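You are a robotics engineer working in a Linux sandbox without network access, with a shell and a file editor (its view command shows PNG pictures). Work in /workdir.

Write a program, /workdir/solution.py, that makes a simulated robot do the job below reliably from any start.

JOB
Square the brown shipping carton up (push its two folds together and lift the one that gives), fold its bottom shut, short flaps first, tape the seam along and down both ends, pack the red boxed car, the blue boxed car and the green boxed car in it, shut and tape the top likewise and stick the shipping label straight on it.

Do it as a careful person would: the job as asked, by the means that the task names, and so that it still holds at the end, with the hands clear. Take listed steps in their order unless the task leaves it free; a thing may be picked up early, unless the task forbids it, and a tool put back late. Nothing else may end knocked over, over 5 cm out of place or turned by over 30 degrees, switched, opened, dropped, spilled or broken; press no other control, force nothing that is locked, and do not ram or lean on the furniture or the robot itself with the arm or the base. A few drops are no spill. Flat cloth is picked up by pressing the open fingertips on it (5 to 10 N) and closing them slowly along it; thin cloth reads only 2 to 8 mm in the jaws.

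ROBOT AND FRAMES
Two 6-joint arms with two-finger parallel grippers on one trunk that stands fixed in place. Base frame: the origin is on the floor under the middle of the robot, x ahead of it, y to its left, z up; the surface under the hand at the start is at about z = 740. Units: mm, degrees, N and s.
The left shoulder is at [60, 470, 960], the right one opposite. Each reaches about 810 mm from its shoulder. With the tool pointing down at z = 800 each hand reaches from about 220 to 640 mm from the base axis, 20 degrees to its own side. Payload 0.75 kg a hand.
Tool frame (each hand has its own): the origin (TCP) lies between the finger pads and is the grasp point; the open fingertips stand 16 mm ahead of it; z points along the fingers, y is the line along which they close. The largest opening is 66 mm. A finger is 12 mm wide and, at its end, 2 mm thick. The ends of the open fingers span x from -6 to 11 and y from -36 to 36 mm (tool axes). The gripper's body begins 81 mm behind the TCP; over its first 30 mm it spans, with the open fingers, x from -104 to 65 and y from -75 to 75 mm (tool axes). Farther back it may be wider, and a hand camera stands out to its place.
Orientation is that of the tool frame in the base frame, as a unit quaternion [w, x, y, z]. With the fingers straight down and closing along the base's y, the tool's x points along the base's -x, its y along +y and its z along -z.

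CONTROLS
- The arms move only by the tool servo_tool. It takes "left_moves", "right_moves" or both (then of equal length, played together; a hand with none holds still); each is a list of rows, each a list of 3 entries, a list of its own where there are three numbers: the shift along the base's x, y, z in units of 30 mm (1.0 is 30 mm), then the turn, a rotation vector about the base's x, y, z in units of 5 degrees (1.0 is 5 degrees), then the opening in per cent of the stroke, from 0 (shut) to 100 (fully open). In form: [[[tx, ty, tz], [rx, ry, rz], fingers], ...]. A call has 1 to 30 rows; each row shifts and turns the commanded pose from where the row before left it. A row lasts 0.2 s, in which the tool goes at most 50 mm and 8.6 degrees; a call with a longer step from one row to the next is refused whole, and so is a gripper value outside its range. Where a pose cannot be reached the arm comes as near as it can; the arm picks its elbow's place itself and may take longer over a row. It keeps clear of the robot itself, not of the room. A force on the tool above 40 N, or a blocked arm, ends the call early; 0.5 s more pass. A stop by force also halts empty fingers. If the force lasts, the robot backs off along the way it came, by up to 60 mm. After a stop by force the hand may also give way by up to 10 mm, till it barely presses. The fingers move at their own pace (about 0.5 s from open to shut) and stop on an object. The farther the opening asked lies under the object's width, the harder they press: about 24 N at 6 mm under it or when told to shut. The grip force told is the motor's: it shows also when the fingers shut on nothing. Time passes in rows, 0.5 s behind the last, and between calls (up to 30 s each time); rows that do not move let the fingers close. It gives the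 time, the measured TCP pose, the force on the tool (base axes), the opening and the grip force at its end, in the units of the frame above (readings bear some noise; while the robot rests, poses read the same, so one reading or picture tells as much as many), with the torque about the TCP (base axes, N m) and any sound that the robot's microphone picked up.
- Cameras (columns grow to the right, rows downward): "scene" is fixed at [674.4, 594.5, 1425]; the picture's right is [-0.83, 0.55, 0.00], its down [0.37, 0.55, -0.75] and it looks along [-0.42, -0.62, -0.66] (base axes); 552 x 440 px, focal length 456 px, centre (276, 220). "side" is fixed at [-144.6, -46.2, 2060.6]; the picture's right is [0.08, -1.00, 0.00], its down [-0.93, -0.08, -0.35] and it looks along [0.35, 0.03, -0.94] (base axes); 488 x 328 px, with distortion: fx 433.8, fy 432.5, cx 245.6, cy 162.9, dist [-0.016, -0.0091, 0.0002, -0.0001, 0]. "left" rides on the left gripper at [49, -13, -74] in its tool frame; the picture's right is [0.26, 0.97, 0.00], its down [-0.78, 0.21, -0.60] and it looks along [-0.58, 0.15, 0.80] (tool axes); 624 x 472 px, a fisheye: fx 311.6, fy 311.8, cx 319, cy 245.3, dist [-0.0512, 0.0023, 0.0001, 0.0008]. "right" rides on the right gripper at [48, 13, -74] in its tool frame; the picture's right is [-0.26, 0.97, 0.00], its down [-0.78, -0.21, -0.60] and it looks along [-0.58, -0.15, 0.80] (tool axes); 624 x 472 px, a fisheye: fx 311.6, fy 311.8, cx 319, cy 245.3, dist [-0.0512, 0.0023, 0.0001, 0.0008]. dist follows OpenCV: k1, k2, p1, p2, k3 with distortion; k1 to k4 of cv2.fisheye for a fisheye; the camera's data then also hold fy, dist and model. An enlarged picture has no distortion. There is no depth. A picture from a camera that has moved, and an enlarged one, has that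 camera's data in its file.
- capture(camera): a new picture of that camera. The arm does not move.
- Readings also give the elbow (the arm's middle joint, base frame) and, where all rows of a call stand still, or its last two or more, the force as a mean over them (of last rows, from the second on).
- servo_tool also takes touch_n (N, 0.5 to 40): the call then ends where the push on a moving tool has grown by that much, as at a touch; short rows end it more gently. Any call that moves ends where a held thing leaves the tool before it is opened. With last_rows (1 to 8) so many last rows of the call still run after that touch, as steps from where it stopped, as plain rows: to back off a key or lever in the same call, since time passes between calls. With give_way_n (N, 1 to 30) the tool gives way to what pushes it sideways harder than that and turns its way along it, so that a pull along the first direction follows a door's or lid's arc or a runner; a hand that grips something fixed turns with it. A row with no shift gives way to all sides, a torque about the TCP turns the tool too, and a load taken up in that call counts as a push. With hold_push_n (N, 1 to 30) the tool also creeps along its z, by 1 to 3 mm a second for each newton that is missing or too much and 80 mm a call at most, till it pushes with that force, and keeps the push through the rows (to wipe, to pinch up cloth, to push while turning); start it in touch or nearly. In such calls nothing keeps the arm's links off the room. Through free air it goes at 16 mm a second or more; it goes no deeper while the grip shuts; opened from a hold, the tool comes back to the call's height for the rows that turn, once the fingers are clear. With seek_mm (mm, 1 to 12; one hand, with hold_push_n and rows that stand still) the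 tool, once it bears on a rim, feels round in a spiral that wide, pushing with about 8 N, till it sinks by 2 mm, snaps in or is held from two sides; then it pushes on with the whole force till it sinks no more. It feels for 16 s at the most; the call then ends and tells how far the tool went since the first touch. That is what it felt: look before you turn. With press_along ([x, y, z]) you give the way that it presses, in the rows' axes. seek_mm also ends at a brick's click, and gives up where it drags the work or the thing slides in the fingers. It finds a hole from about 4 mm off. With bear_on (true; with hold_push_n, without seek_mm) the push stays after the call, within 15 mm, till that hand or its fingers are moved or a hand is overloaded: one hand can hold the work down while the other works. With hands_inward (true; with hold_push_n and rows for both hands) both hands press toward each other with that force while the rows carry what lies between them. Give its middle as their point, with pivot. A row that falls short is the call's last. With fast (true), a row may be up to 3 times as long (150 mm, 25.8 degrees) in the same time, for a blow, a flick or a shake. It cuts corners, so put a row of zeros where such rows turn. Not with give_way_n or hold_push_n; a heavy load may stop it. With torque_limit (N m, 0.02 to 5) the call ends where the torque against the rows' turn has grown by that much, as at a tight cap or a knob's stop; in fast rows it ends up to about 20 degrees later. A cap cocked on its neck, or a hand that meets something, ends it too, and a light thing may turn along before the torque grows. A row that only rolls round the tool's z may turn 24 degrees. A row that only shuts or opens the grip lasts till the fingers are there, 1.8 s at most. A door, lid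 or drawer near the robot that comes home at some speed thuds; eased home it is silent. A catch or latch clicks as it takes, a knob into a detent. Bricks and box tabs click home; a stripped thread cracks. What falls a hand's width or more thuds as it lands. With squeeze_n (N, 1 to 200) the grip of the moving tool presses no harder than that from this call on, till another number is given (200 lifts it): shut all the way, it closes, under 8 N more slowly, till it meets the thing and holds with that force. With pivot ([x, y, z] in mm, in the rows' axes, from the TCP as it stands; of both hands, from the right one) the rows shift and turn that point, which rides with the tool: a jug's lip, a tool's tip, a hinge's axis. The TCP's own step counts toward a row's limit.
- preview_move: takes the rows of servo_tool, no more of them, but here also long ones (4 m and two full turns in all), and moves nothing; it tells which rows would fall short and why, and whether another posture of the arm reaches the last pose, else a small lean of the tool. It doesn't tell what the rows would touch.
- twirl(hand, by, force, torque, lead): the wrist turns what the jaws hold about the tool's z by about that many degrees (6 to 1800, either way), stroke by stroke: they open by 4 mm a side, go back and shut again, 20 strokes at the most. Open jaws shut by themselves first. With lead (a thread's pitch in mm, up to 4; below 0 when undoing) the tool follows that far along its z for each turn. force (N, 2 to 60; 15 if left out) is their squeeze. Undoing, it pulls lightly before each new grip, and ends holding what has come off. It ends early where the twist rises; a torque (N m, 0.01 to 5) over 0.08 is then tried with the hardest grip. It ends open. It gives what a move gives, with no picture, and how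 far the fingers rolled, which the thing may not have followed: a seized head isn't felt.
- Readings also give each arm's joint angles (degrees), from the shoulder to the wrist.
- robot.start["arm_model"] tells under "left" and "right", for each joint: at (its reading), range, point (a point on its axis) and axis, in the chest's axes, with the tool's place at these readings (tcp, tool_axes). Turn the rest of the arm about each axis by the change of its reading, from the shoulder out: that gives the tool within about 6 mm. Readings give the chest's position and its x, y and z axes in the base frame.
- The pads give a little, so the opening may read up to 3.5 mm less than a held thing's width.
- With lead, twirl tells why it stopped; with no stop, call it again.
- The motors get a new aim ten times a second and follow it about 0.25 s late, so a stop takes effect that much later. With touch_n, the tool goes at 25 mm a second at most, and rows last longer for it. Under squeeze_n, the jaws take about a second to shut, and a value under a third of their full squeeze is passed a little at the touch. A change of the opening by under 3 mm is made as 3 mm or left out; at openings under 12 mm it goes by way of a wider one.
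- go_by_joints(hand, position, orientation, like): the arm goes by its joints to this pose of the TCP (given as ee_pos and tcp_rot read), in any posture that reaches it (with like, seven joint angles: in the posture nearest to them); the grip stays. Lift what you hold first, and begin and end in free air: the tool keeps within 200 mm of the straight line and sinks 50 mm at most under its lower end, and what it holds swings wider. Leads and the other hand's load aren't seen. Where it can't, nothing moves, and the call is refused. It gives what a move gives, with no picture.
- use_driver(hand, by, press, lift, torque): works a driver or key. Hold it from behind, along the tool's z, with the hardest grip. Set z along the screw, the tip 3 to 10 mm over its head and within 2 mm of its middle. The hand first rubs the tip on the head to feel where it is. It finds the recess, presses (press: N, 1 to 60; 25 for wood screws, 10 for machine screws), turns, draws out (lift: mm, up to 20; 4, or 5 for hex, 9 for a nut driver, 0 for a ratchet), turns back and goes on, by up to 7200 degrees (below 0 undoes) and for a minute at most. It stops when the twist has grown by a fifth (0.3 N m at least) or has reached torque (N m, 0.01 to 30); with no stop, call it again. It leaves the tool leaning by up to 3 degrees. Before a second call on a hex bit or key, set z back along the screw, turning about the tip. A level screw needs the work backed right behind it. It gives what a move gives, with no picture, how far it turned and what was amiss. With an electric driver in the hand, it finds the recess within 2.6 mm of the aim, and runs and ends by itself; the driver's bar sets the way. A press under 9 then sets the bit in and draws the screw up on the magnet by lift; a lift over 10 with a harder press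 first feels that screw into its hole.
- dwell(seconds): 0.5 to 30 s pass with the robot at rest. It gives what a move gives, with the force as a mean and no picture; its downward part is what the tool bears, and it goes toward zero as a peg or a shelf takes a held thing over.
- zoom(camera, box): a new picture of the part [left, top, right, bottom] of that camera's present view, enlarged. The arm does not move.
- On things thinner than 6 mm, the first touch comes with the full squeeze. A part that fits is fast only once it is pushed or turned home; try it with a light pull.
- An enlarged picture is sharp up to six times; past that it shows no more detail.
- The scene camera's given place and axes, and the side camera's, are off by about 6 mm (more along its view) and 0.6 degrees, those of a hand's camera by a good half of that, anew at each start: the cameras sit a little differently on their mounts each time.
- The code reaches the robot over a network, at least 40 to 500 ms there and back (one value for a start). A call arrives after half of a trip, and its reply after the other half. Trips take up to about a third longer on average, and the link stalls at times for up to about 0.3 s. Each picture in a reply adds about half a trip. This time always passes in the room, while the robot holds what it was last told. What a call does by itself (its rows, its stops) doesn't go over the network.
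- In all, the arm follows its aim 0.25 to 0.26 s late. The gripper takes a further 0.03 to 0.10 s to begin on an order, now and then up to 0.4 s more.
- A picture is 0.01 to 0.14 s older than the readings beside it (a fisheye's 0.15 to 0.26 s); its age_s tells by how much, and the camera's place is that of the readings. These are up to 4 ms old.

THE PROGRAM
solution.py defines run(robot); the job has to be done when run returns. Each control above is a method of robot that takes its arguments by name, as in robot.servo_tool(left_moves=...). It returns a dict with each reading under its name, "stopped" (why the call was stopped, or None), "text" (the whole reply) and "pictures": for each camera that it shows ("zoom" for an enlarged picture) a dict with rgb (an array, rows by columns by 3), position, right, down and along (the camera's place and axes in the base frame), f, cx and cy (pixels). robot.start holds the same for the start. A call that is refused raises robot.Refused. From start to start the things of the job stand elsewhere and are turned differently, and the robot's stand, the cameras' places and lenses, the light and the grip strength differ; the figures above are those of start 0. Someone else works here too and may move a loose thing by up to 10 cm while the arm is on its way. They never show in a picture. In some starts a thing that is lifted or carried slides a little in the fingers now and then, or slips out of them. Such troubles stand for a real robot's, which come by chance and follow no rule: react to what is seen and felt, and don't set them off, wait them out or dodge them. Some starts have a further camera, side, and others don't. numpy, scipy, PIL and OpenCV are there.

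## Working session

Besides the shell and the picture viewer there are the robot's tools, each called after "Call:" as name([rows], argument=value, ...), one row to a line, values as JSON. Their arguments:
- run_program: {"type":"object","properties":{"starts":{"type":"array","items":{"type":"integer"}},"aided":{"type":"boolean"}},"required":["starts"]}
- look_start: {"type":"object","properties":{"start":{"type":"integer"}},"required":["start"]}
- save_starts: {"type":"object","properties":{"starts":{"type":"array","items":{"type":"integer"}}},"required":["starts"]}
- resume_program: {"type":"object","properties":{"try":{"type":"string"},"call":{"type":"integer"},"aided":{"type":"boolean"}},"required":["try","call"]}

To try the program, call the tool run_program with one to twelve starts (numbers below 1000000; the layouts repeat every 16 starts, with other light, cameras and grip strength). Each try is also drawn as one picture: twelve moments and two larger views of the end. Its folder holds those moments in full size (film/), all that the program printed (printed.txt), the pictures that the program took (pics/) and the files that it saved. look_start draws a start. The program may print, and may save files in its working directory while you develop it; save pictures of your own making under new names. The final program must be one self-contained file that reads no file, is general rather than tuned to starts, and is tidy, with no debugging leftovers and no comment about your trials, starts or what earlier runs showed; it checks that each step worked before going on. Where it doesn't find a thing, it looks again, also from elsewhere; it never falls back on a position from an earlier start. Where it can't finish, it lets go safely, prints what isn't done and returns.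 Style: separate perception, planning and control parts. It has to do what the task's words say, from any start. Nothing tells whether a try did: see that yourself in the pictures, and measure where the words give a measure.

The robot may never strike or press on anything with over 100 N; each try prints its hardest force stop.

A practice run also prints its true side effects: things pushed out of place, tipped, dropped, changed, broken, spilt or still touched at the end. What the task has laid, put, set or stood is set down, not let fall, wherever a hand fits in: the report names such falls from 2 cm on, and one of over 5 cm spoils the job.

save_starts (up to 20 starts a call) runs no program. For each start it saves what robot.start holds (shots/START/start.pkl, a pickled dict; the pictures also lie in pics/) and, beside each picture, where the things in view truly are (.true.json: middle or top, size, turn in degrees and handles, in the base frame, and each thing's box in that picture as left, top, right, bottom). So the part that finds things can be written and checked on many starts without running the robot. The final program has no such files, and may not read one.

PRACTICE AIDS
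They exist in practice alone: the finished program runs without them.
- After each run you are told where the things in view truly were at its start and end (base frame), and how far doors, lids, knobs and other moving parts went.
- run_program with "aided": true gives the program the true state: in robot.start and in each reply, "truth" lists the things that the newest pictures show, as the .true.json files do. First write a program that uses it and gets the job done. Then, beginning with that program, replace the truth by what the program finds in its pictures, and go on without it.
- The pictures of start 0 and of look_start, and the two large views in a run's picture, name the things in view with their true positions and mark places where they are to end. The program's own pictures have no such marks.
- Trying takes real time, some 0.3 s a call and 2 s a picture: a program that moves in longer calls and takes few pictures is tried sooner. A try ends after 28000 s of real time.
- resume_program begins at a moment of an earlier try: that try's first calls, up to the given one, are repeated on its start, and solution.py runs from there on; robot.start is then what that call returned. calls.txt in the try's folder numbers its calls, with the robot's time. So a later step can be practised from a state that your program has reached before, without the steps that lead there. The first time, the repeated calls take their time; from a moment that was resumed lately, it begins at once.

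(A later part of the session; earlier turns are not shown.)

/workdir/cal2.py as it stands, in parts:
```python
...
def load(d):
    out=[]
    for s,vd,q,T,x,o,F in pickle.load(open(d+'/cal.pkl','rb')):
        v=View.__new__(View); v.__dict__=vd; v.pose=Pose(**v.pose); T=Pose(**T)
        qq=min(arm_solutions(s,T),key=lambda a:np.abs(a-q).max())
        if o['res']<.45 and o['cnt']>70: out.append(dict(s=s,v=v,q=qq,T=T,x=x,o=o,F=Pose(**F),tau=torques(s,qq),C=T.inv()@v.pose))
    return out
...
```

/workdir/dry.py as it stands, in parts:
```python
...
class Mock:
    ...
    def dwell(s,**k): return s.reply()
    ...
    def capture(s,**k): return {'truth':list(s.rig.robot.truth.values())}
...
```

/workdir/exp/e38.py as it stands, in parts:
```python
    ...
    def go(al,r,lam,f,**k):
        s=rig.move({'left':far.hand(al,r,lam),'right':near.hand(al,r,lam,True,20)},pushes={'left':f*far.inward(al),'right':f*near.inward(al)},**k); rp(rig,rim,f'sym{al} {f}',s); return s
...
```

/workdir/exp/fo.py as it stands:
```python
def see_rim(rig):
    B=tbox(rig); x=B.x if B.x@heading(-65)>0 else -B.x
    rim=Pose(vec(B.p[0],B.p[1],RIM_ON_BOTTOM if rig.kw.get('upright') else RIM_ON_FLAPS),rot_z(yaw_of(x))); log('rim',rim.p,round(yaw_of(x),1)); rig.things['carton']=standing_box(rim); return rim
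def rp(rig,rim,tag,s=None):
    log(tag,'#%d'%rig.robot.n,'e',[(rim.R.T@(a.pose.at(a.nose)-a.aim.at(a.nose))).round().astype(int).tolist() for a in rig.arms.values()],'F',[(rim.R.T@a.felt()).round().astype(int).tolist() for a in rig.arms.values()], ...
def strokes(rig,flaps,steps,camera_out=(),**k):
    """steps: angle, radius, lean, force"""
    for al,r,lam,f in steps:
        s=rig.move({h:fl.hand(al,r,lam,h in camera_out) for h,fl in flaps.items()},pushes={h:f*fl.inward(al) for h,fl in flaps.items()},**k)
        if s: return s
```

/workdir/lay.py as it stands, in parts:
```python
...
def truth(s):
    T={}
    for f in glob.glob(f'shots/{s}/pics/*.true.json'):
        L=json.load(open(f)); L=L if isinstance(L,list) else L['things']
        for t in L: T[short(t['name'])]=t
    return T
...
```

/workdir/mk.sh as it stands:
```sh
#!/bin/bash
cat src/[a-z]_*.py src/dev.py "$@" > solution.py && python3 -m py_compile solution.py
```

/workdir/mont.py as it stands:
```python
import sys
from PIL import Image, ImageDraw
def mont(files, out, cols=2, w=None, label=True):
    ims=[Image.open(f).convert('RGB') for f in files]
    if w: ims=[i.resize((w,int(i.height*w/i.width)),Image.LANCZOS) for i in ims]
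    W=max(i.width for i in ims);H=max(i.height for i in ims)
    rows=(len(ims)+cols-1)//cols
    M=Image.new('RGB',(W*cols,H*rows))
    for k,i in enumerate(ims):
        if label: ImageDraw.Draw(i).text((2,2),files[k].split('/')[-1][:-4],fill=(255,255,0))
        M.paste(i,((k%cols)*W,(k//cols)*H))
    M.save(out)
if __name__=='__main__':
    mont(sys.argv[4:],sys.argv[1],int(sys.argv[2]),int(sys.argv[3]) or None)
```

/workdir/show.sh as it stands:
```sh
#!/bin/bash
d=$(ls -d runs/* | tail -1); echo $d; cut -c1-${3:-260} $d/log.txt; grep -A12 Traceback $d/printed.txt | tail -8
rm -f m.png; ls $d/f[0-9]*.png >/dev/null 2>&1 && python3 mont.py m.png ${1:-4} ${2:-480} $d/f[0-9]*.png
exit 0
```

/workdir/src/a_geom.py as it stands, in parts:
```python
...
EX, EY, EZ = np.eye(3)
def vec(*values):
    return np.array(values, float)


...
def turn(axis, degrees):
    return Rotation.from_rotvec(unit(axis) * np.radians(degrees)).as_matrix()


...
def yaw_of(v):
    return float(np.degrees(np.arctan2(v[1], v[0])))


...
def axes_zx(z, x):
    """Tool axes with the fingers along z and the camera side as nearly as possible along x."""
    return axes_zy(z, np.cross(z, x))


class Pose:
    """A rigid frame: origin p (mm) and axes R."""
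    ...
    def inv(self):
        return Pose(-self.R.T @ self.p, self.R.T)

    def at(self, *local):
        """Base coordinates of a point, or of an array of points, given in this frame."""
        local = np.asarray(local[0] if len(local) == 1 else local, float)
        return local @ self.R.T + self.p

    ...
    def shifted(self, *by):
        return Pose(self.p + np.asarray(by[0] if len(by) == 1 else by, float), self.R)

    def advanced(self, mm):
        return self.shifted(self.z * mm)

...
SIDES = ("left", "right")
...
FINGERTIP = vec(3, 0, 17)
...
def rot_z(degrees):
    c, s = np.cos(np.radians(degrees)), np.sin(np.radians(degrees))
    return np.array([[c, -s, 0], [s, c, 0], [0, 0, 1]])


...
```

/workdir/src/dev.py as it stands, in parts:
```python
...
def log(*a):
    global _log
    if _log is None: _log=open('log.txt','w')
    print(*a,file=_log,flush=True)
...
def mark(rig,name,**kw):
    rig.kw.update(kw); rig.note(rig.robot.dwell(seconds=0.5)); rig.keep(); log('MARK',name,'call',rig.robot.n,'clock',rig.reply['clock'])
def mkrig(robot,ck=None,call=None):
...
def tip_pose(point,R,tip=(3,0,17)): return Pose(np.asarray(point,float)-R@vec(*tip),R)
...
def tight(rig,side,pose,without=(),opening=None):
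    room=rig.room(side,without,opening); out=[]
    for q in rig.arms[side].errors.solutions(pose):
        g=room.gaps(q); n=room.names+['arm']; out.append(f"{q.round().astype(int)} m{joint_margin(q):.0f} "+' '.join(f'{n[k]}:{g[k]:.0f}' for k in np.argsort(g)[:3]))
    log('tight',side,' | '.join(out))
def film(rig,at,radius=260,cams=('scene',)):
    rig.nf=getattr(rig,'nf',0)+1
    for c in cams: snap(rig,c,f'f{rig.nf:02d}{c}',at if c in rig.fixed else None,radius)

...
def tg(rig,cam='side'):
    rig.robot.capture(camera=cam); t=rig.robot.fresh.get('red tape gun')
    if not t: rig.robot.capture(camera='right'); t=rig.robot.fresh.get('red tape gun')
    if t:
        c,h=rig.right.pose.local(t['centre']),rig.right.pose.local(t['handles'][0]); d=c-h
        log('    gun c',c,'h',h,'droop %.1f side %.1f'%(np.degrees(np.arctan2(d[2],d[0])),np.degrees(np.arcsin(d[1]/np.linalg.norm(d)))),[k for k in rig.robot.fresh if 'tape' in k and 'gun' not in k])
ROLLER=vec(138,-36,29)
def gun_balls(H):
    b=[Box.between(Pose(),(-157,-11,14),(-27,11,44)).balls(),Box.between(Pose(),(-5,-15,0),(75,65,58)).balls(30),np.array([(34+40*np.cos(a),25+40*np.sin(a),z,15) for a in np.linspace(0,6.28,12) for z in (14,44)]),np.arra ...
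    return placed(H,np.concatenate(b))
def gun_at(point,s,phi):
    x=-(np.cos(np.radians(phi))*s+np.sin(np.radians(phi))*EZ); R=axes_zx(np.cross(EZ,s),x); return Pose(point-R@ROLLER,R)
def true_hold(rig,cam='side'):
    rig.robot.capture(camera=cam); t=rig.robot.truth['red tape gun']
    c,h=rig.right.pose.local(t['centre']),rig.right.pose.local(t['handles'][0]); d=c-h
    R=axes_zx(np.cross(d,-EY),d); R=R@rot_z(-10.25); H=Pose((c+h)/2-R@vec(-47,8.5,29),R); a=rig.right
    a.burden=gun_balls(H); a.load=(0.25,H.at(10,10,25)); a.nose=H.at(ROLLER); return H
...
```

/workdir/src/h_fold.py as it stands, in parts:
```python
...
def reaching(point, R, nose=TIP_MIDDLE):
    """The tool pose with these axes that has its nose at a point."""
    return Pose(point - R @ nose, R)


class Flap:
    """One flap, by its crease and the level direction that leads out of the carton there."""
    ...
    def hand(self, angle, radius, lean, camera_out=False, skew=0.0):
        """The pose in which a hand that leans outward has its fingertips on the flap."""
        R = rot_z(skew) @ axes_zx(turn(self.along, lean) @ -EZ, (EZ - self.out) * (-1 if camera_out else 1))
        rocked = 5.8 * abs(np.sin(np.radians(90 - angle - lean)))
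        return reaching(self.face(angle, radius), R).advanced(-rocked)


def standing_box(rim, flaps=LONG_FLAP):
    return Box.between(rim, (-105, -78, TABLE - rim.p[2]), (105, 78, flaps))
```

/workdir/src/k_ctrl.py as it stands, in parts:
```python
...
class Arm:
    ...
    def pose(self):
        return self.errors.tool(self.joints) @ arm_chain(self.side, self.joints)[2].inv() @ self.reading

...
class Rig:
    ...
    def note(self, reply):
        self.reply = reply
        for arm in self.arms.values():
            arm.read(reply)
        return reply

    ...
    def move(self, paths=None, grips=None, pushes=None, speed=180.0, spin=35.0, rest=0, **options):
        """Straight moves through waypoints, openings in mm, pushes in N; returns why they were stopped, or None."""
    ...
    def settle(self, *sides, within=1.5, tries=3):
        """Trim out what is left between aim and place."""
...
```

Call:
resume_program(try="054_start1", call=175, aided=true)

```text
start 1: the program ran to its end; ended at 309 s after 37 calls; force stops 0; side effects: ship carton back bottom is still touched; ship carton front bottom is still touched; picture: runs/055_start1/film.png
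truly, at the start (base frame, mm): brown shipping carton middle [495.0, 66.0, 742.0], turned -103.0 degrees; red boxed car middle [405.0, 366.0, 761.0], turned -53.0 degrees; brown shipping carton inside top [449.0, 76.0, 816.0], turned -103.0 degrees; blue boxed car middle [659.0, 246.0, 761.0], turned -18.0 degrees; green boxed car middle [543.0, 375.0, 761.0], turned -80.0 degrees; shipping label middle [643.0, -376.0, 815.0], turned -59.0 degrees; brown shipping carton left bottom flap middle [417.0, 112.0, 748.0], turned to 0.0 degrees (shut 90.0, open 0.0); brown shipping carton back bottom flap middle [375.0, -56.0, 751.0], turned to 0.0 degrees (shut 90.0, open 0.0); brown shipping carton front bottom flap middle [407.0, 86.0, 742.0], turned to 0.0 degrees (shut 90.0, open 0.0); brown shipping carton left wall middle [501.0, 93.0, 748.0], turned to 2.0 degrees (shut 90.0, open 0.0); brown shipping carton back wall middle [463.0, -75.0, 751.0], turned to 178.0 degrees (shut 90.0, open 0.0); brown shipping carton left top flap middle [585.0, 74.0, 748.0], turned to 0.0 degrees (shut 90.0, open 0.0); brown shipping carton front top flap middle [583.0, 46.0, 742.0], turned to 0.0 degrees (shut 90.0, open 0.0); brown shipping carton back top flap middle [551.0, -95.0, 751.0], turned to 0.0 degrees (shut 90.0, open 0.0)
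truly, at the end (base frame, mm): brown shipping carton middle [358.0, -89.0, 866.0], turned -28.0 degrees; red boxed car middle [405.0, 366.0, 761.0], turned -53.0 degrees; brown shipping carton inside top [393.0, -24.0, 913.0], turned -28.0 degrees; blue boxed car middle [659.0, 246.0, 761.0], turned -18.0 degrees; green boxed car middle [543.0, 375.0, 761.0], turned -80.0 degrees; shipping label middle [643.0, -376.0, 815.0], turned -59.0 degrees; brown shipping carton back bottom flap middle [410.0, 9.0, 919.0], turned to 90.3 degrees (shut 90.0, open 0.0); brown shipping carton front bottom flap middle [375.0, -57.0, 919.0], turned to 90.3 degrees (shut 90.0, open 0.0); brown shipping carton right bottom flap middle [450.0, -54.0, 916.0], turned to 90.0 degrees (shut 90.0, open 0.0); brown shipping carton back wall middle [428.0, 42.0, 866.0], turned to 90.1 degrees (shut 90.0, open 0.0); brown shipping carton left bottom flap middle [336.0, 7.0, 916.0], turned to 90.0 degrees (shut 90.0, open 0.0); brown shipping carton right wall middle [483.0, -72.0, 866.0], turned to 89.9 degrees (shut 90.0, open 0.0); brown shipping carton left wall middle [303.0, 24.0, 866.0], turned to 89.9 degrees (shut 90.0, open 0.0); brown shipping carton back top flap middle [428.0, 41.0, 776.0], turned to 0.9 degrees (shut 90.0, open 0.0); brown shipping carton front top flap middle [358.0, -89.0, 776.0], turned to 1.1 degrees (shut 90.0, open 0.0); brown shipping carton left top flap middle [303.0, 24.0, 780.0], turned to 0.0 degrees (shut 90.0, open 0.0)
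truly, parts that move: brown shipping carton left bottom flap turns from 90 (shut) to 0 (open) degrees: 0 at the start, 0 to 90 on the way, 90 at the end; brown shipping carton back bottom flap turns from 90 (shut) to 0 (open) degrees: 0 at the start, -1 to 90.3 on the way, 90.3 at the end; brown shipping carton front bottom flap turns from 90 (shut) to 0 (open) degrees: 0 at the start, 0 to 90.3 on the way, 90.3 at the end; brown shipping carton left wall turns from 90 (shut) to 0 (open) degrees: 2 at the start, 2 to 90.1 on the way, 89.9 at the end; brown shipping carton back wall turns from 90 (shut) to 0 (open) degrees: 178 at the start, 89.9 to 178 on the way, 90.1 at the end; brown shipping carton left top flap turns from 90 (shut) to 0 (open) degrees: 0 at the start, 0 to 0 on the way, 0 at the end; brown shipping carton front top flap turns from 90 (shut) to 0 (open) degrees: 0 at the start, -0.3 to 2.3 on the way, 1.1 at the end; brown shipping carton back top flap turns from 90 (shut) to 0 (open) degrees: 0 at the start, 0 to 2.8 on the way, 0.9 at the end
```

```bash
cd /workdir; ./show.sh 4 450
```

```text
runs/055_start1
sym21 11 #176 e [[3, 9, -2], [2, -1, -2]] F [[-1, -13, -4], [-2, 4, -3]] gap 106 
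     bbf=16.8 btf=2.8 fbf=17.2 lbf=80.2 lw=89.9 rbf=79.8 carton[363, -86, 866] y-27 t90
dwell #178 e [[2, 4, -1], [1, 0, -1]] F [[-2, -11, -3], [-1, 1, 0]] gap 106 
     bbf=19.8 btf=2 fbf=19.7 lbf=81.3 lw=89.9 rbf=81.3 carton[363, -87, 866] y-27 t90
dwell #180 e [[0, 1, -1], [1, 1, -1]] F [[0, -10, -3], [-2, -4, 1]] gap 106 
     bbf=22.1 fbf=22 ftf=1.6 lbf=82.2 lw=89.9 rbf=82.2 carton[362, -88, 866] y-27 t90
dwell #182 e [[-1, -3, -1], [0, 2, 0]] F [[-2, -8, -2], [-2, -6, 2]] gap 106 
     bbf=24.1 fbf=24 ftf=2 lbf=82.9 lw=89.9 rbf=82.9 carton[361, -89, 866] y-28 t90
dwell #184 e [[-1, -4, -1], [-1, 2, -1]] F [[-3, -8, -2], [-1, -3, 1]] gap 106 
     bbf=25.1 fbf=24.9 ftf=2 lbf=83.2 lw=89.9 rbf=83.2 carton[360, -89, 866] y-28 t90
sym21 6 #186 e [[-1, -3, -1], [-1, 1, -1]] F [[-2, -3, 0], [-1, -6, 1]] gap 106 
     bbf=24.3 fbf=24.6 ftf=2.1 lbf=83.1 lw=89.9 rbf=83.1 carton[360, -89, 866] y-28 t90
sym24 14 #188 e [[-1, -2, -1], [-1, 1, -1]] F [[-2, -11, -3], [-2, -4, -1]] gap 101 
     bbf=26.5 btf=1 fbf=26.5 ftf=1.5 lbf=83.4 lw=89.9 rbf=83.4 carton[360, -89, 866] y-28 t90
sym21 6 #190 e [[-2, -4, -1], [-1, 0, -1]] F [[1, -5, -2], [0, 1, -2]] gap 106 
     bbf=24.1 fbf=24 ftf=2.2 lbf=83.4 lw=90.1 rbf=83.3 carton[359, -90, 866] y-28 t90
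sym24 14 #192 e [[-2, -4, -1], [-2, 1, -1]] F [[-3, -10, -4], [0, 11, -9]] gap 101 
     bbf=27.7 fbf=27.7 ftf=2.2 lbf=83.7 lw=89.9 rbf=83.7 carton[359, -90, 866] y-28 t90
sym21 6 #194 e [[-2, -6, -2], [-2, 1, -1]] F [[-5, -2, 0], [1, 4, 0]] gap 106 
     bbf=26.5 fbf=25.3 ftf=2.3 lbf=83.6 lw=89.9 rbf=83.5 carton[358, -90, 866] y-28 t90
sym24 14 #196 e [[-2, -5, -2], [-2, 1, -1]] F [[-2, -10, -4], [0, 7, -9]] gap 101 
     bbf=28.8 fbf=28.4 ftf=1.6 lbf=83.9 lw=89.9 rbf=83.9 carton[358, -90, 866] y-28 t90
sym21 6 #198 e [[-2, -6, -1], [-2, 1, -1]] F [[-1, -3, -1], [1, 7, -3]] gap 106 
     bbf=25.6 fbf=26.1 ftf=1.9 lbf=83.5 lw=89.9 rbf=83.4 carton[358, -90, 866] y-28 t90
sym24 14 #200 e [[-1, -5, -2], [-2, 2, -1]] F [[-1, -11, -4], [0, 4, -5]] gap 101 
     bbf=28.7 btf=1.1 fbf=28.6 ftf=1 lbf=83.9 lw=89.9 rbf=83.9 carton[358, -89, 866] y-28 t90
sym35 8 #202 e [[-2, -3, -1], [-3, 1, -2]] F [[1, -7, -7], [-1, -4, -3]] gap 79 
     bbf=37.1 fbf=40 ftf=1.1 lbf=85.8 lw=89.9 rbf=85.8 carton[358, -89, 866] y-28 t90
sym50 7 #204 e [[-1, -2, 0], [-3, 1, -1]] F [[4, -5, -6], [0, -3, -3]] gap 60 
     bbf=52 btf=1.6 fbf=53.5 lbf=87.1 lw=89.9 rbf=87.1 carton[358, -89, 866] y-28 t90
sym70 7 #206 e [[-2, -6, 0], [-4, 2, 0]] F [[-7, 3, -3], [0, -8, -1]] gap 48 
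     bbf=73.3 fbf=74.2 ftf=1.2 lbf=88.6 lw=89.9 rbf=88.6 carton[358, -89, 866] y-28 t90
sym90 8 #208 e [[1, 0, 3], [1, 2, 3]] F [[-2, 1, -6], [-2, -14, -4]] gap 53 
     bbf=90.3 fbf=90.3 ftf=1.1 lbf=90 lw=89.9 rbf=90 carton[358, -89, 866] y-28 t90
MARK shut call 210 clock 308.8
```

```bash
cd /workdir; grep -l "ck_cal\|ck_lifted" exp/*.py; cat exp/e13.py; echo; cat exp/e14.py; sed 's/  */ /g' runs/028_start1/log.txt | cut -c1-200;  sed 's/  */ /g' runs/029_start1/log.txt | cut -c1-220; python3 - <<'E'
from lay import *
for s in (1,2):
    T=truth(s); print({k:v for k,v in T.items() if 'gun' in k or 'tape' in k or 'label' in k})
E
```

```text
exp/e10.py
exp/e13.py
exp/e15.py
exp/e19.py
exp/e22.py
exp/e5.py
exp/e6.py
exp/e7.py
exp/e8.py
exp/p1.py
def run(robot):
    rig=mkrig(robot,'023_start1/ck_cal')
    t=rig.robot.truth['red tape gun']; G=Pose(t['centre'][:2]+[740],rot_z(t['yaw'])); log(t)
    shots=[((-60,0,260),(-60,0,30)),((120,0,240),(120,0,30)),((130,20,170),(130,20,30)),((-20,-150,170),(-20,0,30)),((230,-80,150),(120,10,30))]
    for k,(eye,at) in enumerate(shots):
        best=None
        for roll in range(0,360,20):
            p=camera_at('right',G.at(eye),G.at(at),heading(roll)+0.01*EZ); room=rig.room('right')
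            for q in rig.right.errors.solutions(p):
                if joint_margin(q)>8 and abs(q[4])>15 and room.gaps(q).min()>25:
                    c=np.abs(q-rig.right.posture).sum()
                    if best is None or c<best[0]: best=(c,q)
        if best is None: log('none',k); continue
        rig.go('right',best[1],rest=2); v=snap(rig,'right',f'g{k}'); 
        c=v.pixels(G.at(at)); h=150 if k!=2 else 90; zoomh(rig,'right',f'z{k}',(c[0]-h,c[1]-h,c[0]+h,c[1]+h))
    log(rig.robot.truth['red tape gun'])
    R=axes_zx(-EZ,G.x); P=Pose(G.at(-75,-17,120),R); tight(rig,'right',P); 
    rig.go('right',P,rest=1); rig.settle('right'); checkpoint(rig,'over',G=(G.p,G.R))

def tg(rig,cam='side'):
    rig.robot.capture(camera=cam); t=rig.robot.fresh.get('red tape gun')
    if t: log('    gun',t['centre'],t['yaw'],t['tilt'],'in tool c',rig.right.pose.local(t['centre']),'h',rig.right.pose.local(t['handles'][0]))
def run(robot):
    rig=mkrig(robot,'027_start1/ck_over'); G=Pose(*rig.kw['G'])@Pose((0,-21,0),rot_z(-0.6))
    R=axes_zx(turn(G.y,-35)@-EZ,G.x); log(G.R.T@R)
    P=tip_pose(G.at(-36,0,13),R); tight(rig,'right',P,('red tape',))
    rig.go('right',P.advanced(-70),grip=45,without=('red tape',),rest=1); rig.settle('right')
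    s=rig.move({'right':P},speed=60,rest=1); rig.settle('right'); st(rig,'at',s,['right']); tg(rig)
    log('gap',rig.right.hand()[:,3].min())
    s=rig.move(grips={'right':0},rest=3); st(rig,'grip',s,['right']); log(rig.reply['right_finger_force']); tg(rig)
    H=rig.right.pose.inv()@G; rig.right.load=(0.3,H.at(10,10,25))
    film(rig,G.p,200,('right','scene'))
    s=rig.move({'right':P.shifted(0,0,80)},speed=60,rest=2); st(rig,'lift',s,['right']); tg(rig); film(rig,G.p,200,('right','scene'))
    rig.note(rig.robot.dwell(seconds=5)); st(rig,'wait',s,['right']); tg(rig)
    checkpoint(rig,'lifted',H=(H.p,H.R))
[[ 0.8 0. 0.6]
 [ 0. -1. -0. ]
 [ 0.6 0. -0.8]]
tight right [ 46 33 114 -41 55 -42] m37 table:12 robot:100 label feeder:174 | [ 46 33 114 139 -60 138] m36 table:12 robot:100 label feeder:174
at #72 |r p[ 365.4 -308.9 765.4] e[-0.9 0.8 0.2][-0. 0.2 -0.3] F[2 3 4] o45.0 
 gun [402.0, -348.0, 769.0] -70.0 0 in tool c [ 42.2 -21.8 25. ] h [-33.9 -4.2 -28.2]
gap 1.5
grip #74 |r p[ 365.5 -308.8 765. ] e[-0.8 0.9 -0.2][ 0.2 0. -0.3] F[1 3 5] o21.9 
30.9
 gun [403.0, -348.0, 769.0] -70.0 0 in tool c [ 42.8 -22.6 24.9] h [-33.7 -4.1 -28.4]
lift #78 |r p[ 364.6 -309.7 843.9] e[-1.6 0. -1.3][-0.1 0.6 -0.2] F[ 2 1 -11] o21.9 
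 gun [403.0, -350.0, 836.0] -71.0 15 in tool c [ 37.2 -23. 35.3] h [-22.2 -5.4 -36.4]
wait #82 |r p[ 365.1 -309.1 845.1] e[-1.1 0.6 -0.1][ 0.1 0.4 -0.2] F[ 3 3 -10] o21.9 
 gun [404.0, -350.0, 838.0] -71.0 15 in tool c [ 38.3 -23.3 35.1] h [-21.2 -5.7 -36.5]
CHECKPOINT lifted call 84 clock 146.3
tight right [ 59 27 98 -90 15 36] m43 table:12 robot:159 leaflet:209 | [ 59 27 98 90 -20 -144] m31 table:12 robot:159 leaflet:209
tight right [ 75 23 105 -89 27 45] m47 table:12 robot:70 blue boxed car:274 | [ 75 23 105 91 -33 -135] m40 table:12 robot:70 blue boxed car:274
tight right [ 39 40 62 35 54 -56] m30 table:12 robot:194 leaflet:207 | [ 39 40 62 -145 -60 124] m30 table:12 robot:194 leaflet:207
up #87 |r p[429.7 -3.3 970.7] e[ 1.4 0.4 -0.4][ 0.3 0.3 -0.4] F[ 3 7 -9] o21.6 
 gun c [ 34. -17.7 46.5] h [-21.3 -0.7 -29.3] droop 53.9 side -10.3 []
CHECKPOINT up call 95 clock 162.7
down #96 |r p[430. -1.7 926.1] e[1.7 2. 3. ][-0.9 -1.2 1.3] F[-2 -5 3] o21.6 
 gun c [ 33.5 -17.4 46.5] h [-20.9 -1.3 -29.4] droop 54.3 side -9.8 []
press #98 |r p[428.8 -1.7 924. ] e[0.5 2.1 0.9][-1.5 -1.4 1.6] F[-1 -2 4] o21.6 
 gun c [ 33.2 -18.2 46. ] h [-21.4 -0.3 -30.8] droop 54.6 side -10.7 []
roll #100 |r p[391.2 7.5 923.6] e[1.8 2.3 0.5][-1.4 -1.6 1.4] F[ 7 11 -4] o21.6 
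 gun c [ 33.1 -18.1 45.6] h [-21.2 -1.2 -30.6] droop 54.5 side -10.2 []
roll #102 |r p[312.4 26.2 923.5] e[1. 3. 0.4][-1. -1.4 1.3] F[ 4 10 -4] o21.6 
 gun c [ 33.6 -18.3 44.9] h [-20.8 -1.1 -31.2] droop 54.5 side -10.4 []
CHECKPOINT rolled call 107 clock 174.7
{'shipping label': {'name': 'shipping label', 'centre': [643.0, -376.0, 815.0], 'size': [76.0, 114.0, 0.0], 'yaw': -59.0, 'tilt': 0, 'foot_top_z': [814.0, 816.0]}}
{'shipping label': {'name': 'shipping label', 'centre': [587.0, -175.0, 815.0], 'size': [76.0, 114.0, 0.0], 'yaw': -87.0, 'tilt': 0, 'foot_top_z': [814.0, 816.0], 'box': [-13, 233, -8, 270]}, 'red tape gun': {'name': 'red tape gun', 'centre': [339.0, -209.0, 769.0], 'size': [307.0, 125.0, 58.0], 'yaw': -68.0, 'tilt': 0, 'foot_top_z': [740.0, 798.0], 'handles': [[288.0, -128.0, 769.0]]}, 'label feeder': {'name': 'label feeder', 'centre': [612.0, -174.0, 777.0], 'size': [120.0, 118.0, 75.0], 'yaw': -87.0, 'tilt': 0, 'foot_top_z': [740.0, 815.0], 'box': [-13, 218, 4, 278]}}
```

```bash
cd /workdir; cat >> exp/fo.py <<'E'
def true_gun(rig):
    for c in ('side','right','scene'):
        rig.robot.capture(camera=c); t=rig.robot.fresh.get('red tape gun')
        if t: break
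    t=rig.robot.truth['red tape gun']; c,h=vec(*t['centre']),vec(*t['handles'][0]); R=rot_z(t['yaw']); return Pose((c+h)/2-R@vec(-47,8.5,29),R)
def take_gun(rig):
    G=true_gun(rig); log('G',G.p,yaw_of(G.x)); P=tip_pose(G.at(-34,0,13),axes_zx(turn(G.y,-35)@-EZ,G.x)); a=rig.right; a.nose=FINGERTIP
    rig.go('right',P.advanced(-70),grip=45,without=('red tape',),rest=2); rig.settle('right')
    rig.move({'right':P},speed=60,rest=1); rig.settle('right'); rig.move(grips={'right':0},rest=3); a.load=(0.25,(a.pose.inv()@G).at(10,10,25))
    rig.move({'right':P.shifted(0,0,110)},speed=60,rest=2); rig.things.pop('red tape gun',None); rig.kw['G']=G
    if 'dry' in sys.argv[0]:
        H=Pose(*pickle.load(open('/workdir/H.pkl','rb'))); a.burden=gun_balls(H); a.nose=H.at(ROLLER); return H
    return true_hold(rig)
def gun_pose(rim,H,u,z,phi,v=0): return gun_at(rim.at(u,v,z),-rim.x,phi)@H.inv()
def tape_truth(rig):
    for c in ('side','scene'):
        rig.robot.capture(camera=c)
        for k,t in rig.robot.fresh.items():
            if 'tape' in k and 'gun' not in k: log('   TAPE',t)
E
cat > exp/e39.py <<'E'
def run(robot):
    rig=mkrig(robot,'055_start1',210); rim=rig.kw['rim']
    near,far=Flap(rim,-rim.y,True),Flap(rim,rim.y,True)
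    rig.note(rig.robot.dwell(seconds=8))
    rig.move({'left':[far.hand(50,55,50),far.hand(25,70,50).advanced(-30)],'right':[near.hand(50,55,50,True,20),near.hand(25,70,50,True,20).advanced(-30)]},pushes={k:0*EZ for k in SIDES},speed=60,rest=1); rp(rig,rim,'rel')
    rig.things['carton']=standing_box(rim,46)
    H=take_gun(rig); log(H.p,H.R.round(2))
    hold=lambda z,u=-55: reaching(rim.at(u,0,z),axes_zx(turn(rim.y,-18)@-EZ,-rim.x))
    tight(rig,'left',hold(60)); rig.go('left',hold(60),grip=54,rest=2); rig.settle('left')
    s=rig.move({'left':hold(3)},pushes={'left':-19*EZ},speed=30,rest=2); rp(rig,rim,'hold',s); rig.things['carton']=standing_box(rim,3)
    T=lambda u,z,phi: gun_pose(rim,H,u,z,phi)
    tight(rig,'right',T(140,-45,92)); rig.go('right',T(140,-45,92),rest=2,pace=.7); H=true_hold(rig) if 'dry' not in sys.argv[0] else H; log(H.p,H.R.round(2))
    rig.move({'right':T(135,-45,92)},rest=2); rig.settle('right'); mark(rig,'gun',H=H); tg(rig)
    film(rig,rim.at(100,0,0),150,('right','left','scene','side'))
    s=rig.move({'right':T(116.3,-45,92)},speed=30,rest=1); rp(rig,rim,'touch',s)
    s=rig.move(pushes={'right':-4*rim.x},rest=2); rp(rig,rim,'press',s); tg(rig); tape_truth(rig)
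    s=rig.move({'right':T(116.3,-5,92)},speed=25,rest=1); rp(rig,rim,'up',s); tg(rig); tape_truth(rig)
    film(rig,rim.at(100,0,0),150,('right','left','scene','side'))
    s=rig.move({'right':[T(115,5,90),T(110,12,90),T(100,14.4,90)]},pushes={'right':-6*EZ},speed=20,rest=1); rp(rig,rim,'edge',s)
    s=rig.move({'right':T(60,14.4,85)},pushes={'right':-10*EZ},speed=25,rest=1); rp(rig,rim,'top',s); tg(rig); tape_truth(rig)
    film(rig,rim.at(100,0,0),150,('right','left','scene','side')); mark(rig,'top')
E
./mk.sh exp/sq.py exp/fo.py exp/e39.py; python3 dry.py
```

```text
  WARN t=10 right [ 46.  33. 113. -41.  54. -43.] red tape gun -33
  WARN t=11 right [ 46.  33. 113. -41.  54. -43.] red tape gun -33
tight left [ 63  29  64 -13  73  40] m41 carton:10 arm:111 robot:202 | [  63   29   64  167  -74 -140] m8 carton:10 arm:111 robot:202
tight right [ 31  34  46  18  68 -38] m36 carton:22 arm:117 table:123 | [  31   34   46 -162  -74  142] m13 carton:22 arm:117 table:123
dry ok 44 s
```

Call:
resume_program(try="055_start1", call=210, aided=true)

```text
start 1: the program ran to its end; ended at 378 s after 57 calls; force stops 0; side effects: ship carton back bottom is still touched; ship carton front bottom is still touched; ship gun is still touched; picture: runs/056_start1/film.png
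truly, at the start (base frame, mm): brown shipping carton middle [495.0, 66.0, 742.0], turned -103.0 degrees; red boxed car middle [405.0, 366.0, 761.0], turned -53.0 degrees; brown shipping carton inside top [449.0, 76.0, 816.0], turned -103.0 degrees; blue boxed car middle [659.0, 246.0, 761.0], turned -18.0 degrees; green boxed car middle [543.0, 375.0, 761.0], turned -80.0 degrees; shipping label middle [643.0, -376.0, 815.0], turned -59.0 degrees; brown shipping carton left bottom flap middle [417.0, 112.0, 748.0], turned to 0.0 degrees (shut 90.0, open 0.0); brown shipping carton back bottom flap middle [375.0, -56.0, 751.0], turned to 0.0 degrees (shut 90.0, open 0.0); brown shipping carton front bottom flap middle [407.0, 86.0, 742.0], turned to 0.0 degrees (shut 90.0, open 0.0); brown shipping carton left wall middle [501.0, 93.0, 748.0], turned to 2.0 degrees (shut 90.0, open 0.0); brown shipping carton back wall middle [463.0, -75.0, 751.0], turned to 178.0 degrees (shut 90.0, open 0.0); brown shipping carton left top flap middle [585.0, 74.0, 748.0], turned to 0.0 degrees (shut 90.0, open 0.0); brown shipping carton front top flap middle [583.0, 46.0, 742.0], turned to 0.0 degrees (shut 90.0, open 0.0); brown shipping carton back top flap middle [551.0, -95.0, 751.0], turned to 0.0 degrees (shut 90.0, open 0.0)
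truly, at the end (base frame, mm): brown shipping carton middle [357.0, -90.0, 866.0], turned -28.0 degrees; red boxed car middle [405.0, 366.0, 761.0], turned -53.0 degrees; brown shipping carton inside top [392.0, -25.0, 914.0], turned -28.0 degrees; blue boxed car middle [659.0, 246.0, 761.0], turned -18.0 degrees; green boxed car middle [543.0, 375.0, 761.0], turned -80.0 degrees; shipping label middle [643.0, -376.0, 815.0], turned -59.0 degrees; brown shipping carton left bottom flap middle [335.0, 5.0, 916.0], turned to 90.0 degrees (shut 90.0, open 0.0); brown shipping carton front bottom flap middle [374.0, -58.0, 920.0], turned to 89.8 degrees (shut 90.0, open 0.0); brown shipping carton back bottom flap middle [410.0, 8.0, 919.0], turned to 90.3 degrees (shut 90.0, open 0.0); red tape gun middle [506.0, -96.0, 1055.0], turned -43.0 degrees; brown shipping carton left wall middle [302.0, 23.0, 866.0], turned to 89.7 degrees (shut 90.0, open 0.0); brown shipping carton back wall middle [427.0, 40.0, 866.0], turned to 90.3 degrees (shut 90.0, open 0.0); brown shipping carton right bottom flap middle [449.0, -56.0, 916.0], turned to 90.0 degrees (shut 90.0, open 0.0); brown shipping carton left top flap middle [302.0, 23.0, 780.0], turned to 0.0 degrees (shut 90.0, open 0.0); brown shipping carton right wall middle [482.0, -73.0, 866.0], turned to 89.7 degrees (shut 90.0, open 0.0); brown shipping carton front top flap middle [358.0, -89.0, 776.0], turned to 2.3 degrees (shut 90.0, open 0.0)
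truly, parts that move: brown shipping carton left bottom flap turns from 90 (shut) to 0 (open) degrees: 0 at the start, 0 to 90 on the way, 90 at the end; brown shipping carton back bottom flap turns from 90 (shut) to 0 (open) degrees: 0 at the start, 0 to 90.3 on the way, 90.3 at the end; brown shipping carton front bottom flap turns from 90 (shut) to 0 (open) degrees: 0 at the start, 0 to 90.3 on the way, 89.8 at the end; brown shipping carton left wall turns from 90 (shut) to 0 (open) degrees: 2 at the start, 2 to 90.1 on the way, 89.7 at the end; brown shipping carton back wall turns from 90 (shut) to 0 (open) degrees: 178 at the start, 89.9 to 178 on the way, 90.3 at the end; brown shipping carton left top flap turns from 90 (shut) to 0 (open) degrees: 0 at the start, 0 to 0 on the way, 0 at the end; brown shipping carton front top flap turns from 90 (shut) to 0 (open) degrees: 0 at the start, -0.3 to 2.3 on the way, 2.3 at the end; brown shipping carton back top flap turns from 90 (shut) to 0 (open) degrees: 0 at the start, 0 to 2.8 on the way, 1.2 at the end
```

```bash
cd /workdir; ./show.sh 4 450
```

```text
runs/056_start1
rel #212 e [[-1, 1, -2], [1, -1, -3]] F [[3, -1, 0], [-2, -7, 5]] gap 132 
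     bbf=52.7 btf=1.2 fbf=52.8 lbf=87.1 lw=89.9 rbf=87.1 carton[358, -89, 866] y-28 t90
G [ 386.6 -354.1  740. ] -70.0
[15.3 -6.5 50.1] [[ 0.7 -0.   0.8]
 [-0.  -1.   0. ]
 [ 0.8 -0.  -0.7]]
tight left [ 63  29  64 -13  73  40] m41 carton:10 arm:111 robot:202 | [  63   29   64  167  -74 -140] m8 carton:10 arm:111 robot:202
hold #225 e [[-3, -2, 1], [-1, 1, -2]] F [[-2, 2, -12], [0, 0, 1]] gap 105 
     bbf=90.3 fbf=89.7 ftf=2.3 lbf=90 lw=89.9 rbf=90 carton[357, -90, 866] y-28 t90
tight right [ 31  31  55  22  59 -42] m39 carton:22 arm:106 table:123 | [  31   31   55 -158  -65  138] m17 carton:22 arm:106 table:123
[13.9 -4.1 54. ] [[ 0.7 -0.   0.8]
 [-0.  -1.   0. ]
 [ 0.8 -0.  -0.7]]
MARK gun call 234 clock 357.4
    gun c [ 36.  -21.   35.3] h [-24.8  -4.2 -35.7] droop 49.4 side -10.2 []
touch #240 e [[-3, -2, 1], [-1, 0, -2]] F [[-2, 2, -13], [-1, -4, 4]] gap 89 
     bbf=90.3 fbf=89.7 ftf=2.3 lbf=90 lw=89.8 rbf=90 carton[357, -90, 866] y-28 t90
press #242 e [[-3, -2, 1], [-3, -1, -1]] F [[-5, 3, -11], [-6, -6, 5]] gap 89 
     bbf=90.3 fbf=89.8 ftf=2.3 lbf=90 lw=89.8 rbf=90 carton[357, -90, 866] y-28 t90
    gun c [ 35.9 -21.5  34.4] h [-24.5  -4.  -36.9] droop 49.7 side -10.6 []
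up #247 e [[-3, -2, 1], [-3, 0, 1]] F [[-5, 4, -11], [-7, -11, 11]] gap 111 
     bbf=90.3 fbf=89.8 ftf=2.3 lbf=90 lw=89.7 rbf=90 carton[357, -90, 866] y-28 t90
    gun c [ 36.1 -21.8  34.2] h [-25.2  -3.9 -36.5] droop 49.1 side -10.9 []
edge #256 e [[-3, -2, 1], [12, -10, -18]] F [[-3, 3, -13], [-4, -5, 5]] gap 92 
     bbf=90.3 fbf=89.8 ftf=2.3 lbf=90 lw=89.7 rbf=90 carton[357, -90, 866] y-28 t90
top #258 e [[-3, -2, 1], [39, -18, -25]] F [[-3, 3, -13], [-9, -9, 6]] gap 44 
     bbf=90.3 fbf=89.8 ftf=2.3 lbf=90 lw=89.7 rbf=90 carton[357, -90, 866] y-28 t90
    gun c [ 34.9 -24.   33.9] h [-23.9   0.5 -35.8] droop 49.8 side -15.0 []
MARK top call 267 clock 377.7
```

View /workdir/m.png

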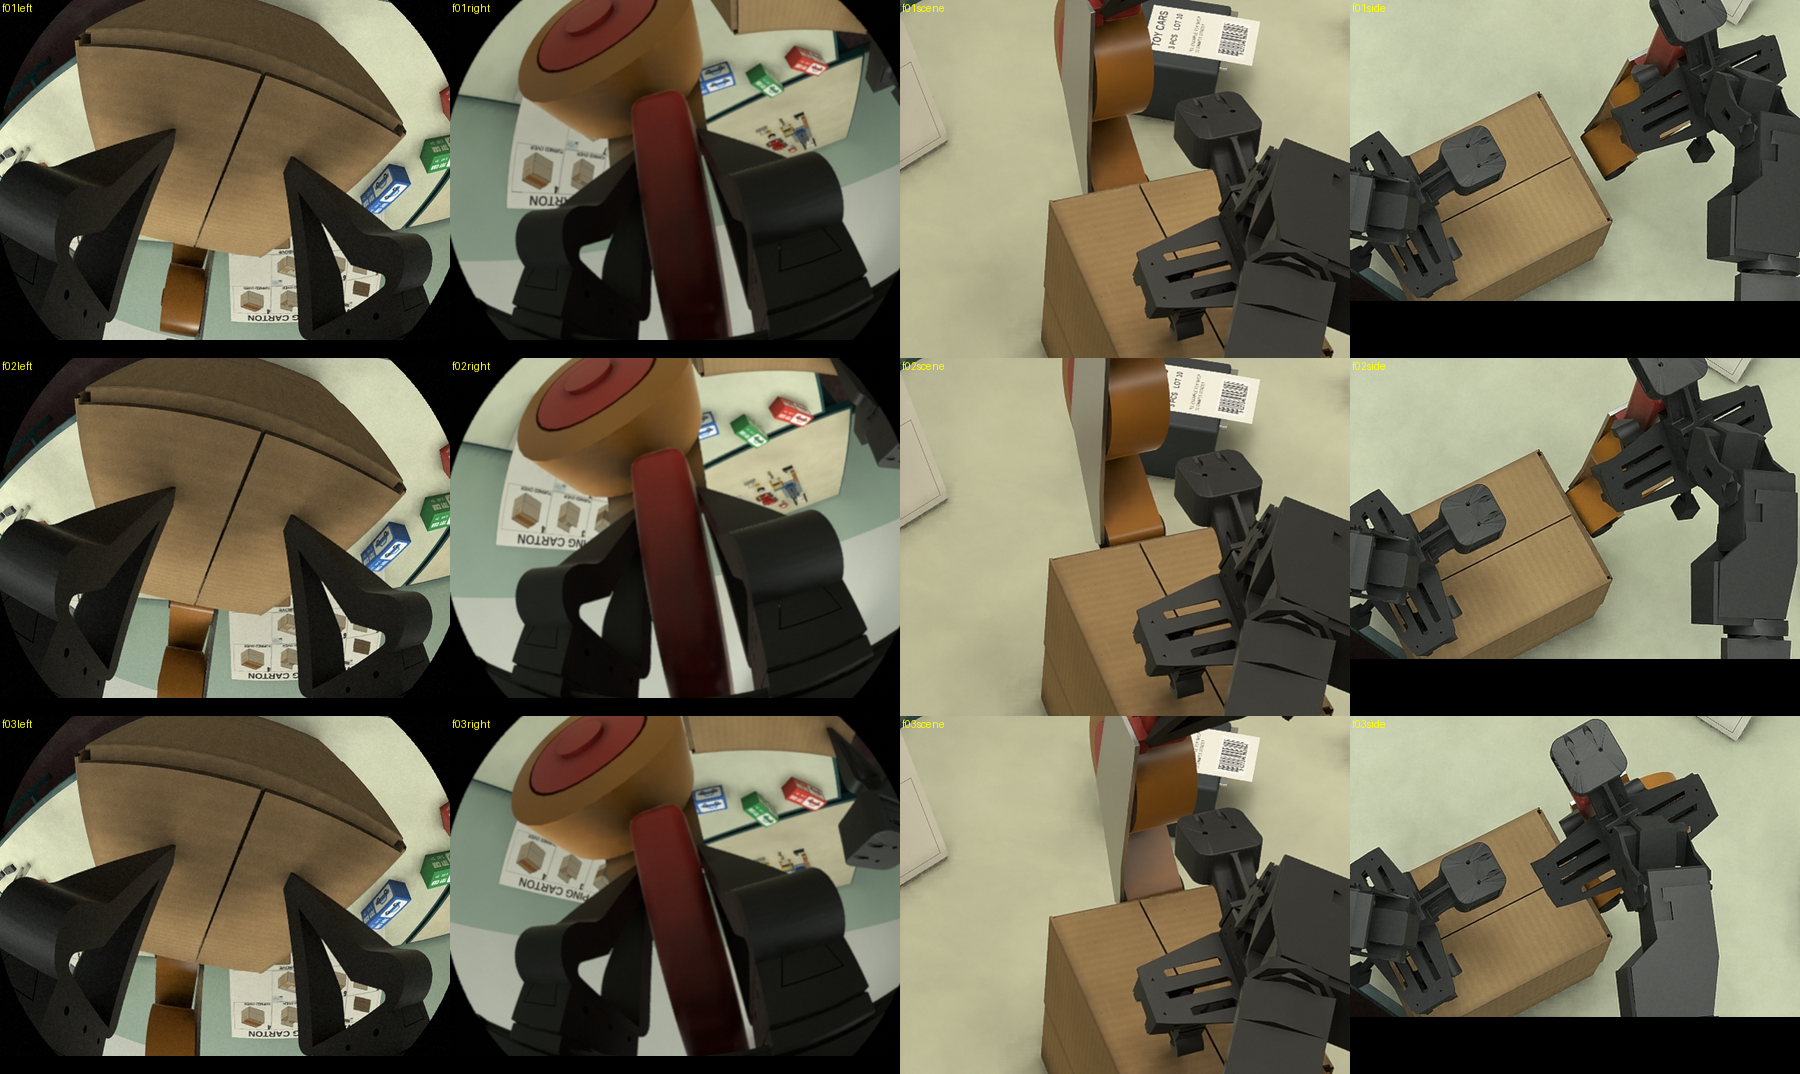

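```bash
cd /workdir; cat > exp/e40.py <<'E'
def run(robot):
    rig=mkrig(robot,'056_start1',247); rim=rig.kw['rim']; H=rig.kw['H']
    T=lambda u,z,phi: gun_pose(rim,H,u,z,phi)
    s=rig.move({'right':[T(116,4,92),T(113,12,90),T(107,17,90)]},pushes={'right':-2*rim.x+1*EZ},speed=20,rest=1); rp(rig,rim,'edge',s)
    s=rig.move({'right':[T(92,16,90)]},pushes={'right':-2*rim.x},speed=20,rest=1); rp(rig,rim,'over',s)
    s=rig.move({'right':[T(90,14.4,90)]},pushes={'right':-2*rim.x-8*EZ},speed=20,rest=2); rp(rig,rim,'on',s)
    film(rig,rim.at(100,0,0),110,('left','scene'))
    s=rig.move({'right':T(55,14.4,85)},speed=25,rest=1); rp(rig,rim,'top',s); tg(rig); tape_truth(rig)
    film(rig,rim.at(100,0,0),110,('left','scene')); mark(rig,'top')
    a=rig.left; s=rig.move({'left':a.aim.advanced(-50)},pushes={'left':0*EZ},rest=1); rp(rig,rim,'left off',s)
    side=lambda z: reaching(rim.at(20,52,z),axes_zx(turn(rim.x,-50)@-EZ,EZ))
    tight(rig,'left',side(40)); rig.go('left',side(60).shifted(rim.y*60),rest=2); film(rig,rim.at(100,0,0),110,('left','scene')); mark(rig,'side')
E
./mk.sh exp/sq.py exp/fo.py exp/e40.py; python3 dry.py
```

```text
tight left [35 44 53 48 80 92] m26 arm:25 carton:31 robot:182 | [  35   44   53 -132  -81  -88] m24 arm:25 carton:31 robot:182
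dry ok 15 s
```

Call:
resume_program(try="056_start1", call=247, aided=true)

```text
start 1: the program ran to its end; ended at 387 s after 22 calls; force stops 0; side effects: ship gun is still touched; picture: runs/057_start1/film.png
truly, at the start (base frame, mm): brown shipping carton middle [495.0, 66.0, 742.0], turned -103.0 degrees; red boxed car middle [405.0, 366.0, 761.0], turned -53.0 degrees; brown shipping carton inside top [449.0, 76.0, 816.0], turned -103.0 degrees; blue boxed car middle [659.0, 246.0, 761.0], turned -18.0 degrees; green boxed car middle [543.0, 375.0, 761.0], turned -80.0 degrees; shipping label middle [643.0, -376.0, 815.0], turned -59.0 degrees; brown shipping carton left bottom flap middle [417.0, 112.0, 748.0], turned to 0.0 degrees (shut 90.0, open 0.0); brown shipping carton back bottom flap middle [375.0, -56.0, 751.0], turned to 0.0 degrees (shut 90.0, open 0.0); brown shipping carton front bottom flap middle [407.0, 86.0, 742.0], turned to 0.0 degrees (shut 90.0, open 0.0); brown shipping carton left wall middle [501.0, 93.0, 748.0], turned to 2.0 degrees (shut 90.0, open 0.0); brown shipping carton back wall middle [463.0, -75.0, 751.0], turned to 178.0 degrees (shut 90.0, open 0.0); brown shipping carton left top flap middle [585.0, 74.0, 748.0], turned to 0.0 degrees (shut 90.0, open 0.0); brown shipping carton front top flap middle [583.0, 46.0, 742.0], turned to 0.0 degrees (shut 90.0, open 0.0); brown shipping carton back top flap middle [551.0, -95.0, 751.0], turned to 0.0 degrees (shut 90.0, open 0.0)
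truly, at the end (base frame, mm): brown shipping carton middle [357.0, -88.0, 866.0], turned -28.0 degrees; red boxed car middle [405.0, 366.0, 761.0], turned -53.0 degrees; brown shipping carton inside top [392.0, -22.0, 914.0], turned -28.0 degrees; blue boxed car middle [659.0, 246.0, 761.0], turned -18.0 degrees; green boxed car middle [543.0, 375.0, 761.0], turned -80.0 degrees; shipping label middle [643.0, -376.0, 815.0], turned -59.0 degrees; red tape gun middle [469.0, -65.0, 1077.0], turned -33.0 degrees; brown shipping carton back bottom flap middle [411.0, 10.0, 919.0], turned to 90.3 degrees (shut 90.0, open 0.0); brown shipping carton back wall middle [428.0, 43.0, 866.0], turned to 90.3 degrees (shut 90.0, open 0.0); brown shipping carton right bottom flap middle [450.0, -53.0, 916.0], turned to 90.0 degrees (shut 90.0, open 0.0); brown shipping carton left bottom flap middle [336.0, 9.0, 916.0], turned to 90.0 degrees (shut 90.0, open 0.0); brown shipping carton front bottom flap middle [375.0, -55.0, 919.0], turned to 90.3 degrees (shut 90.0, open 0.0); brown shipping carton right wall middle [482.0, -71.0, 866.0], turned to 89.7 degrees (shut 90.0, open 0.0); brown shipping carton left wall middle [303.0, 26.0, 866.0], turned to 89.7 degrees (shut 90.0, open 0.0); brown shipping carton back top flap middle [428.0, 42.0, 776.0], turned to 1.4 degrees (shut 90.0, open 0.0); brown shipping carton right top flap middle [482.0, -71.0, 780.0], turned to 0.0 degrees (shut 90.0, open 0.0)
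truly, parts that move: brown shipping carton left bottom flap turns from 90 (shut) to 0 (open) degrees: 0 at the start, 0 to 90.1 on the way, 90 at the end; brown shipping carton back bottom flap turns from 90 (shut) to 0 (open) degrees: 0 at the start, 0 to 90.4 on the way, 90.3 at the end; brown shipping carton front bottom flap turns from 90 (shut) to 0 (open) degrees: 0 at the start, 0 to 90.3 on the way, 90.3 at the end; brown shipping carton left wall turns from 90 (shut) to 0 (open) degrees: 2 at the start, 2 to 89.9 on the way, 89.7 at the end; brown shipping carton back wall turns from 90 (shut) to 0 (open) degrees: 178 at the start, 90.1 to 178 on the way, 90.3 at the end; brown shipping carton left top flap turns from 90 (shut) to 0 (open) degrees: 0 at the start, 0 to 0 on the way, 0 at the end; brown shipping carton front top flap turns from 90 (shut) to 0 (open) degrees: 0 at the start, 0 to 2.3 on the way, 0.4 at the end; brown shipping carton back top flap turns from 90 (shut) to 0 (open) degrees: 0 at the start, 0 to 1.4 on the way, 1.4 at the end
```

```bash
cd /workdir; ./show.sh 3 560
```

```text
runs/057_start1
edge #248 e [[-3, -2, 1], [-11, 3, 0]] F [[-4, 3, -13], [-1, -3, 5]] gap 99 
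     bbf=90.3 fbf=89.9 ftf=2.3 lbf=90 lw=89.7 rbf=90 carton[357, -90, 866] y-28 t90
over #250 e [[-3, -2, 1], [-12, 3, 1]] F [[-4, 3, -12], [-2, -5, 5]] gap 84 
     bbf=90.3 fbf=90 ftf=2.3 lbf=90 lw=89.7 rbf=90 carton[357, -90, 866] y-28 t90
on #252 e [[-3, -2, 1], [-9, 4, 1]] F [[-5, 3, -12], [-1, -1, -10]] gap 82 
     bbf=90.4 fbf=90.3 ftf=2.2 lbf=90 lw=89.7 rbf=90 carton[357, -90, 866] y-28 t90
top #256 e [[-3, -2, 1], [-8, 1, 1]] F [[-4, 3, -12], [-1, -1, -8]] gap 39 
     bbf=90.4 fbf=90.3 ftf=2.2 lbf=90.1 lw=89.7 rbf=90 carton[357, -90, 866] y-28 t90
    gun c [ 35.9 -20.8  34.5] h [-25.4  -4.4 -36. ] droop 49.0 side -10.0 []
MARK top call 263 clock 378.7
left off #264 e [[-2, -1, 1], [-11, 2, 1]] F [[4, -2, -7], [0, -1, -7]] gap 47 
     bbf=90.3 fbf=90.3 lbf=90 lw=89.7 rbf=90 carton[357, -87, 866] y-28 t90
tight left [35 44 53 48 80 92] m26 arm:25 carton:31 robot:182 | [  35   44   53 -132  -81  -88] m24 arm:25 carton:31 robot:182
MARK side call 269 clock 387.4
```

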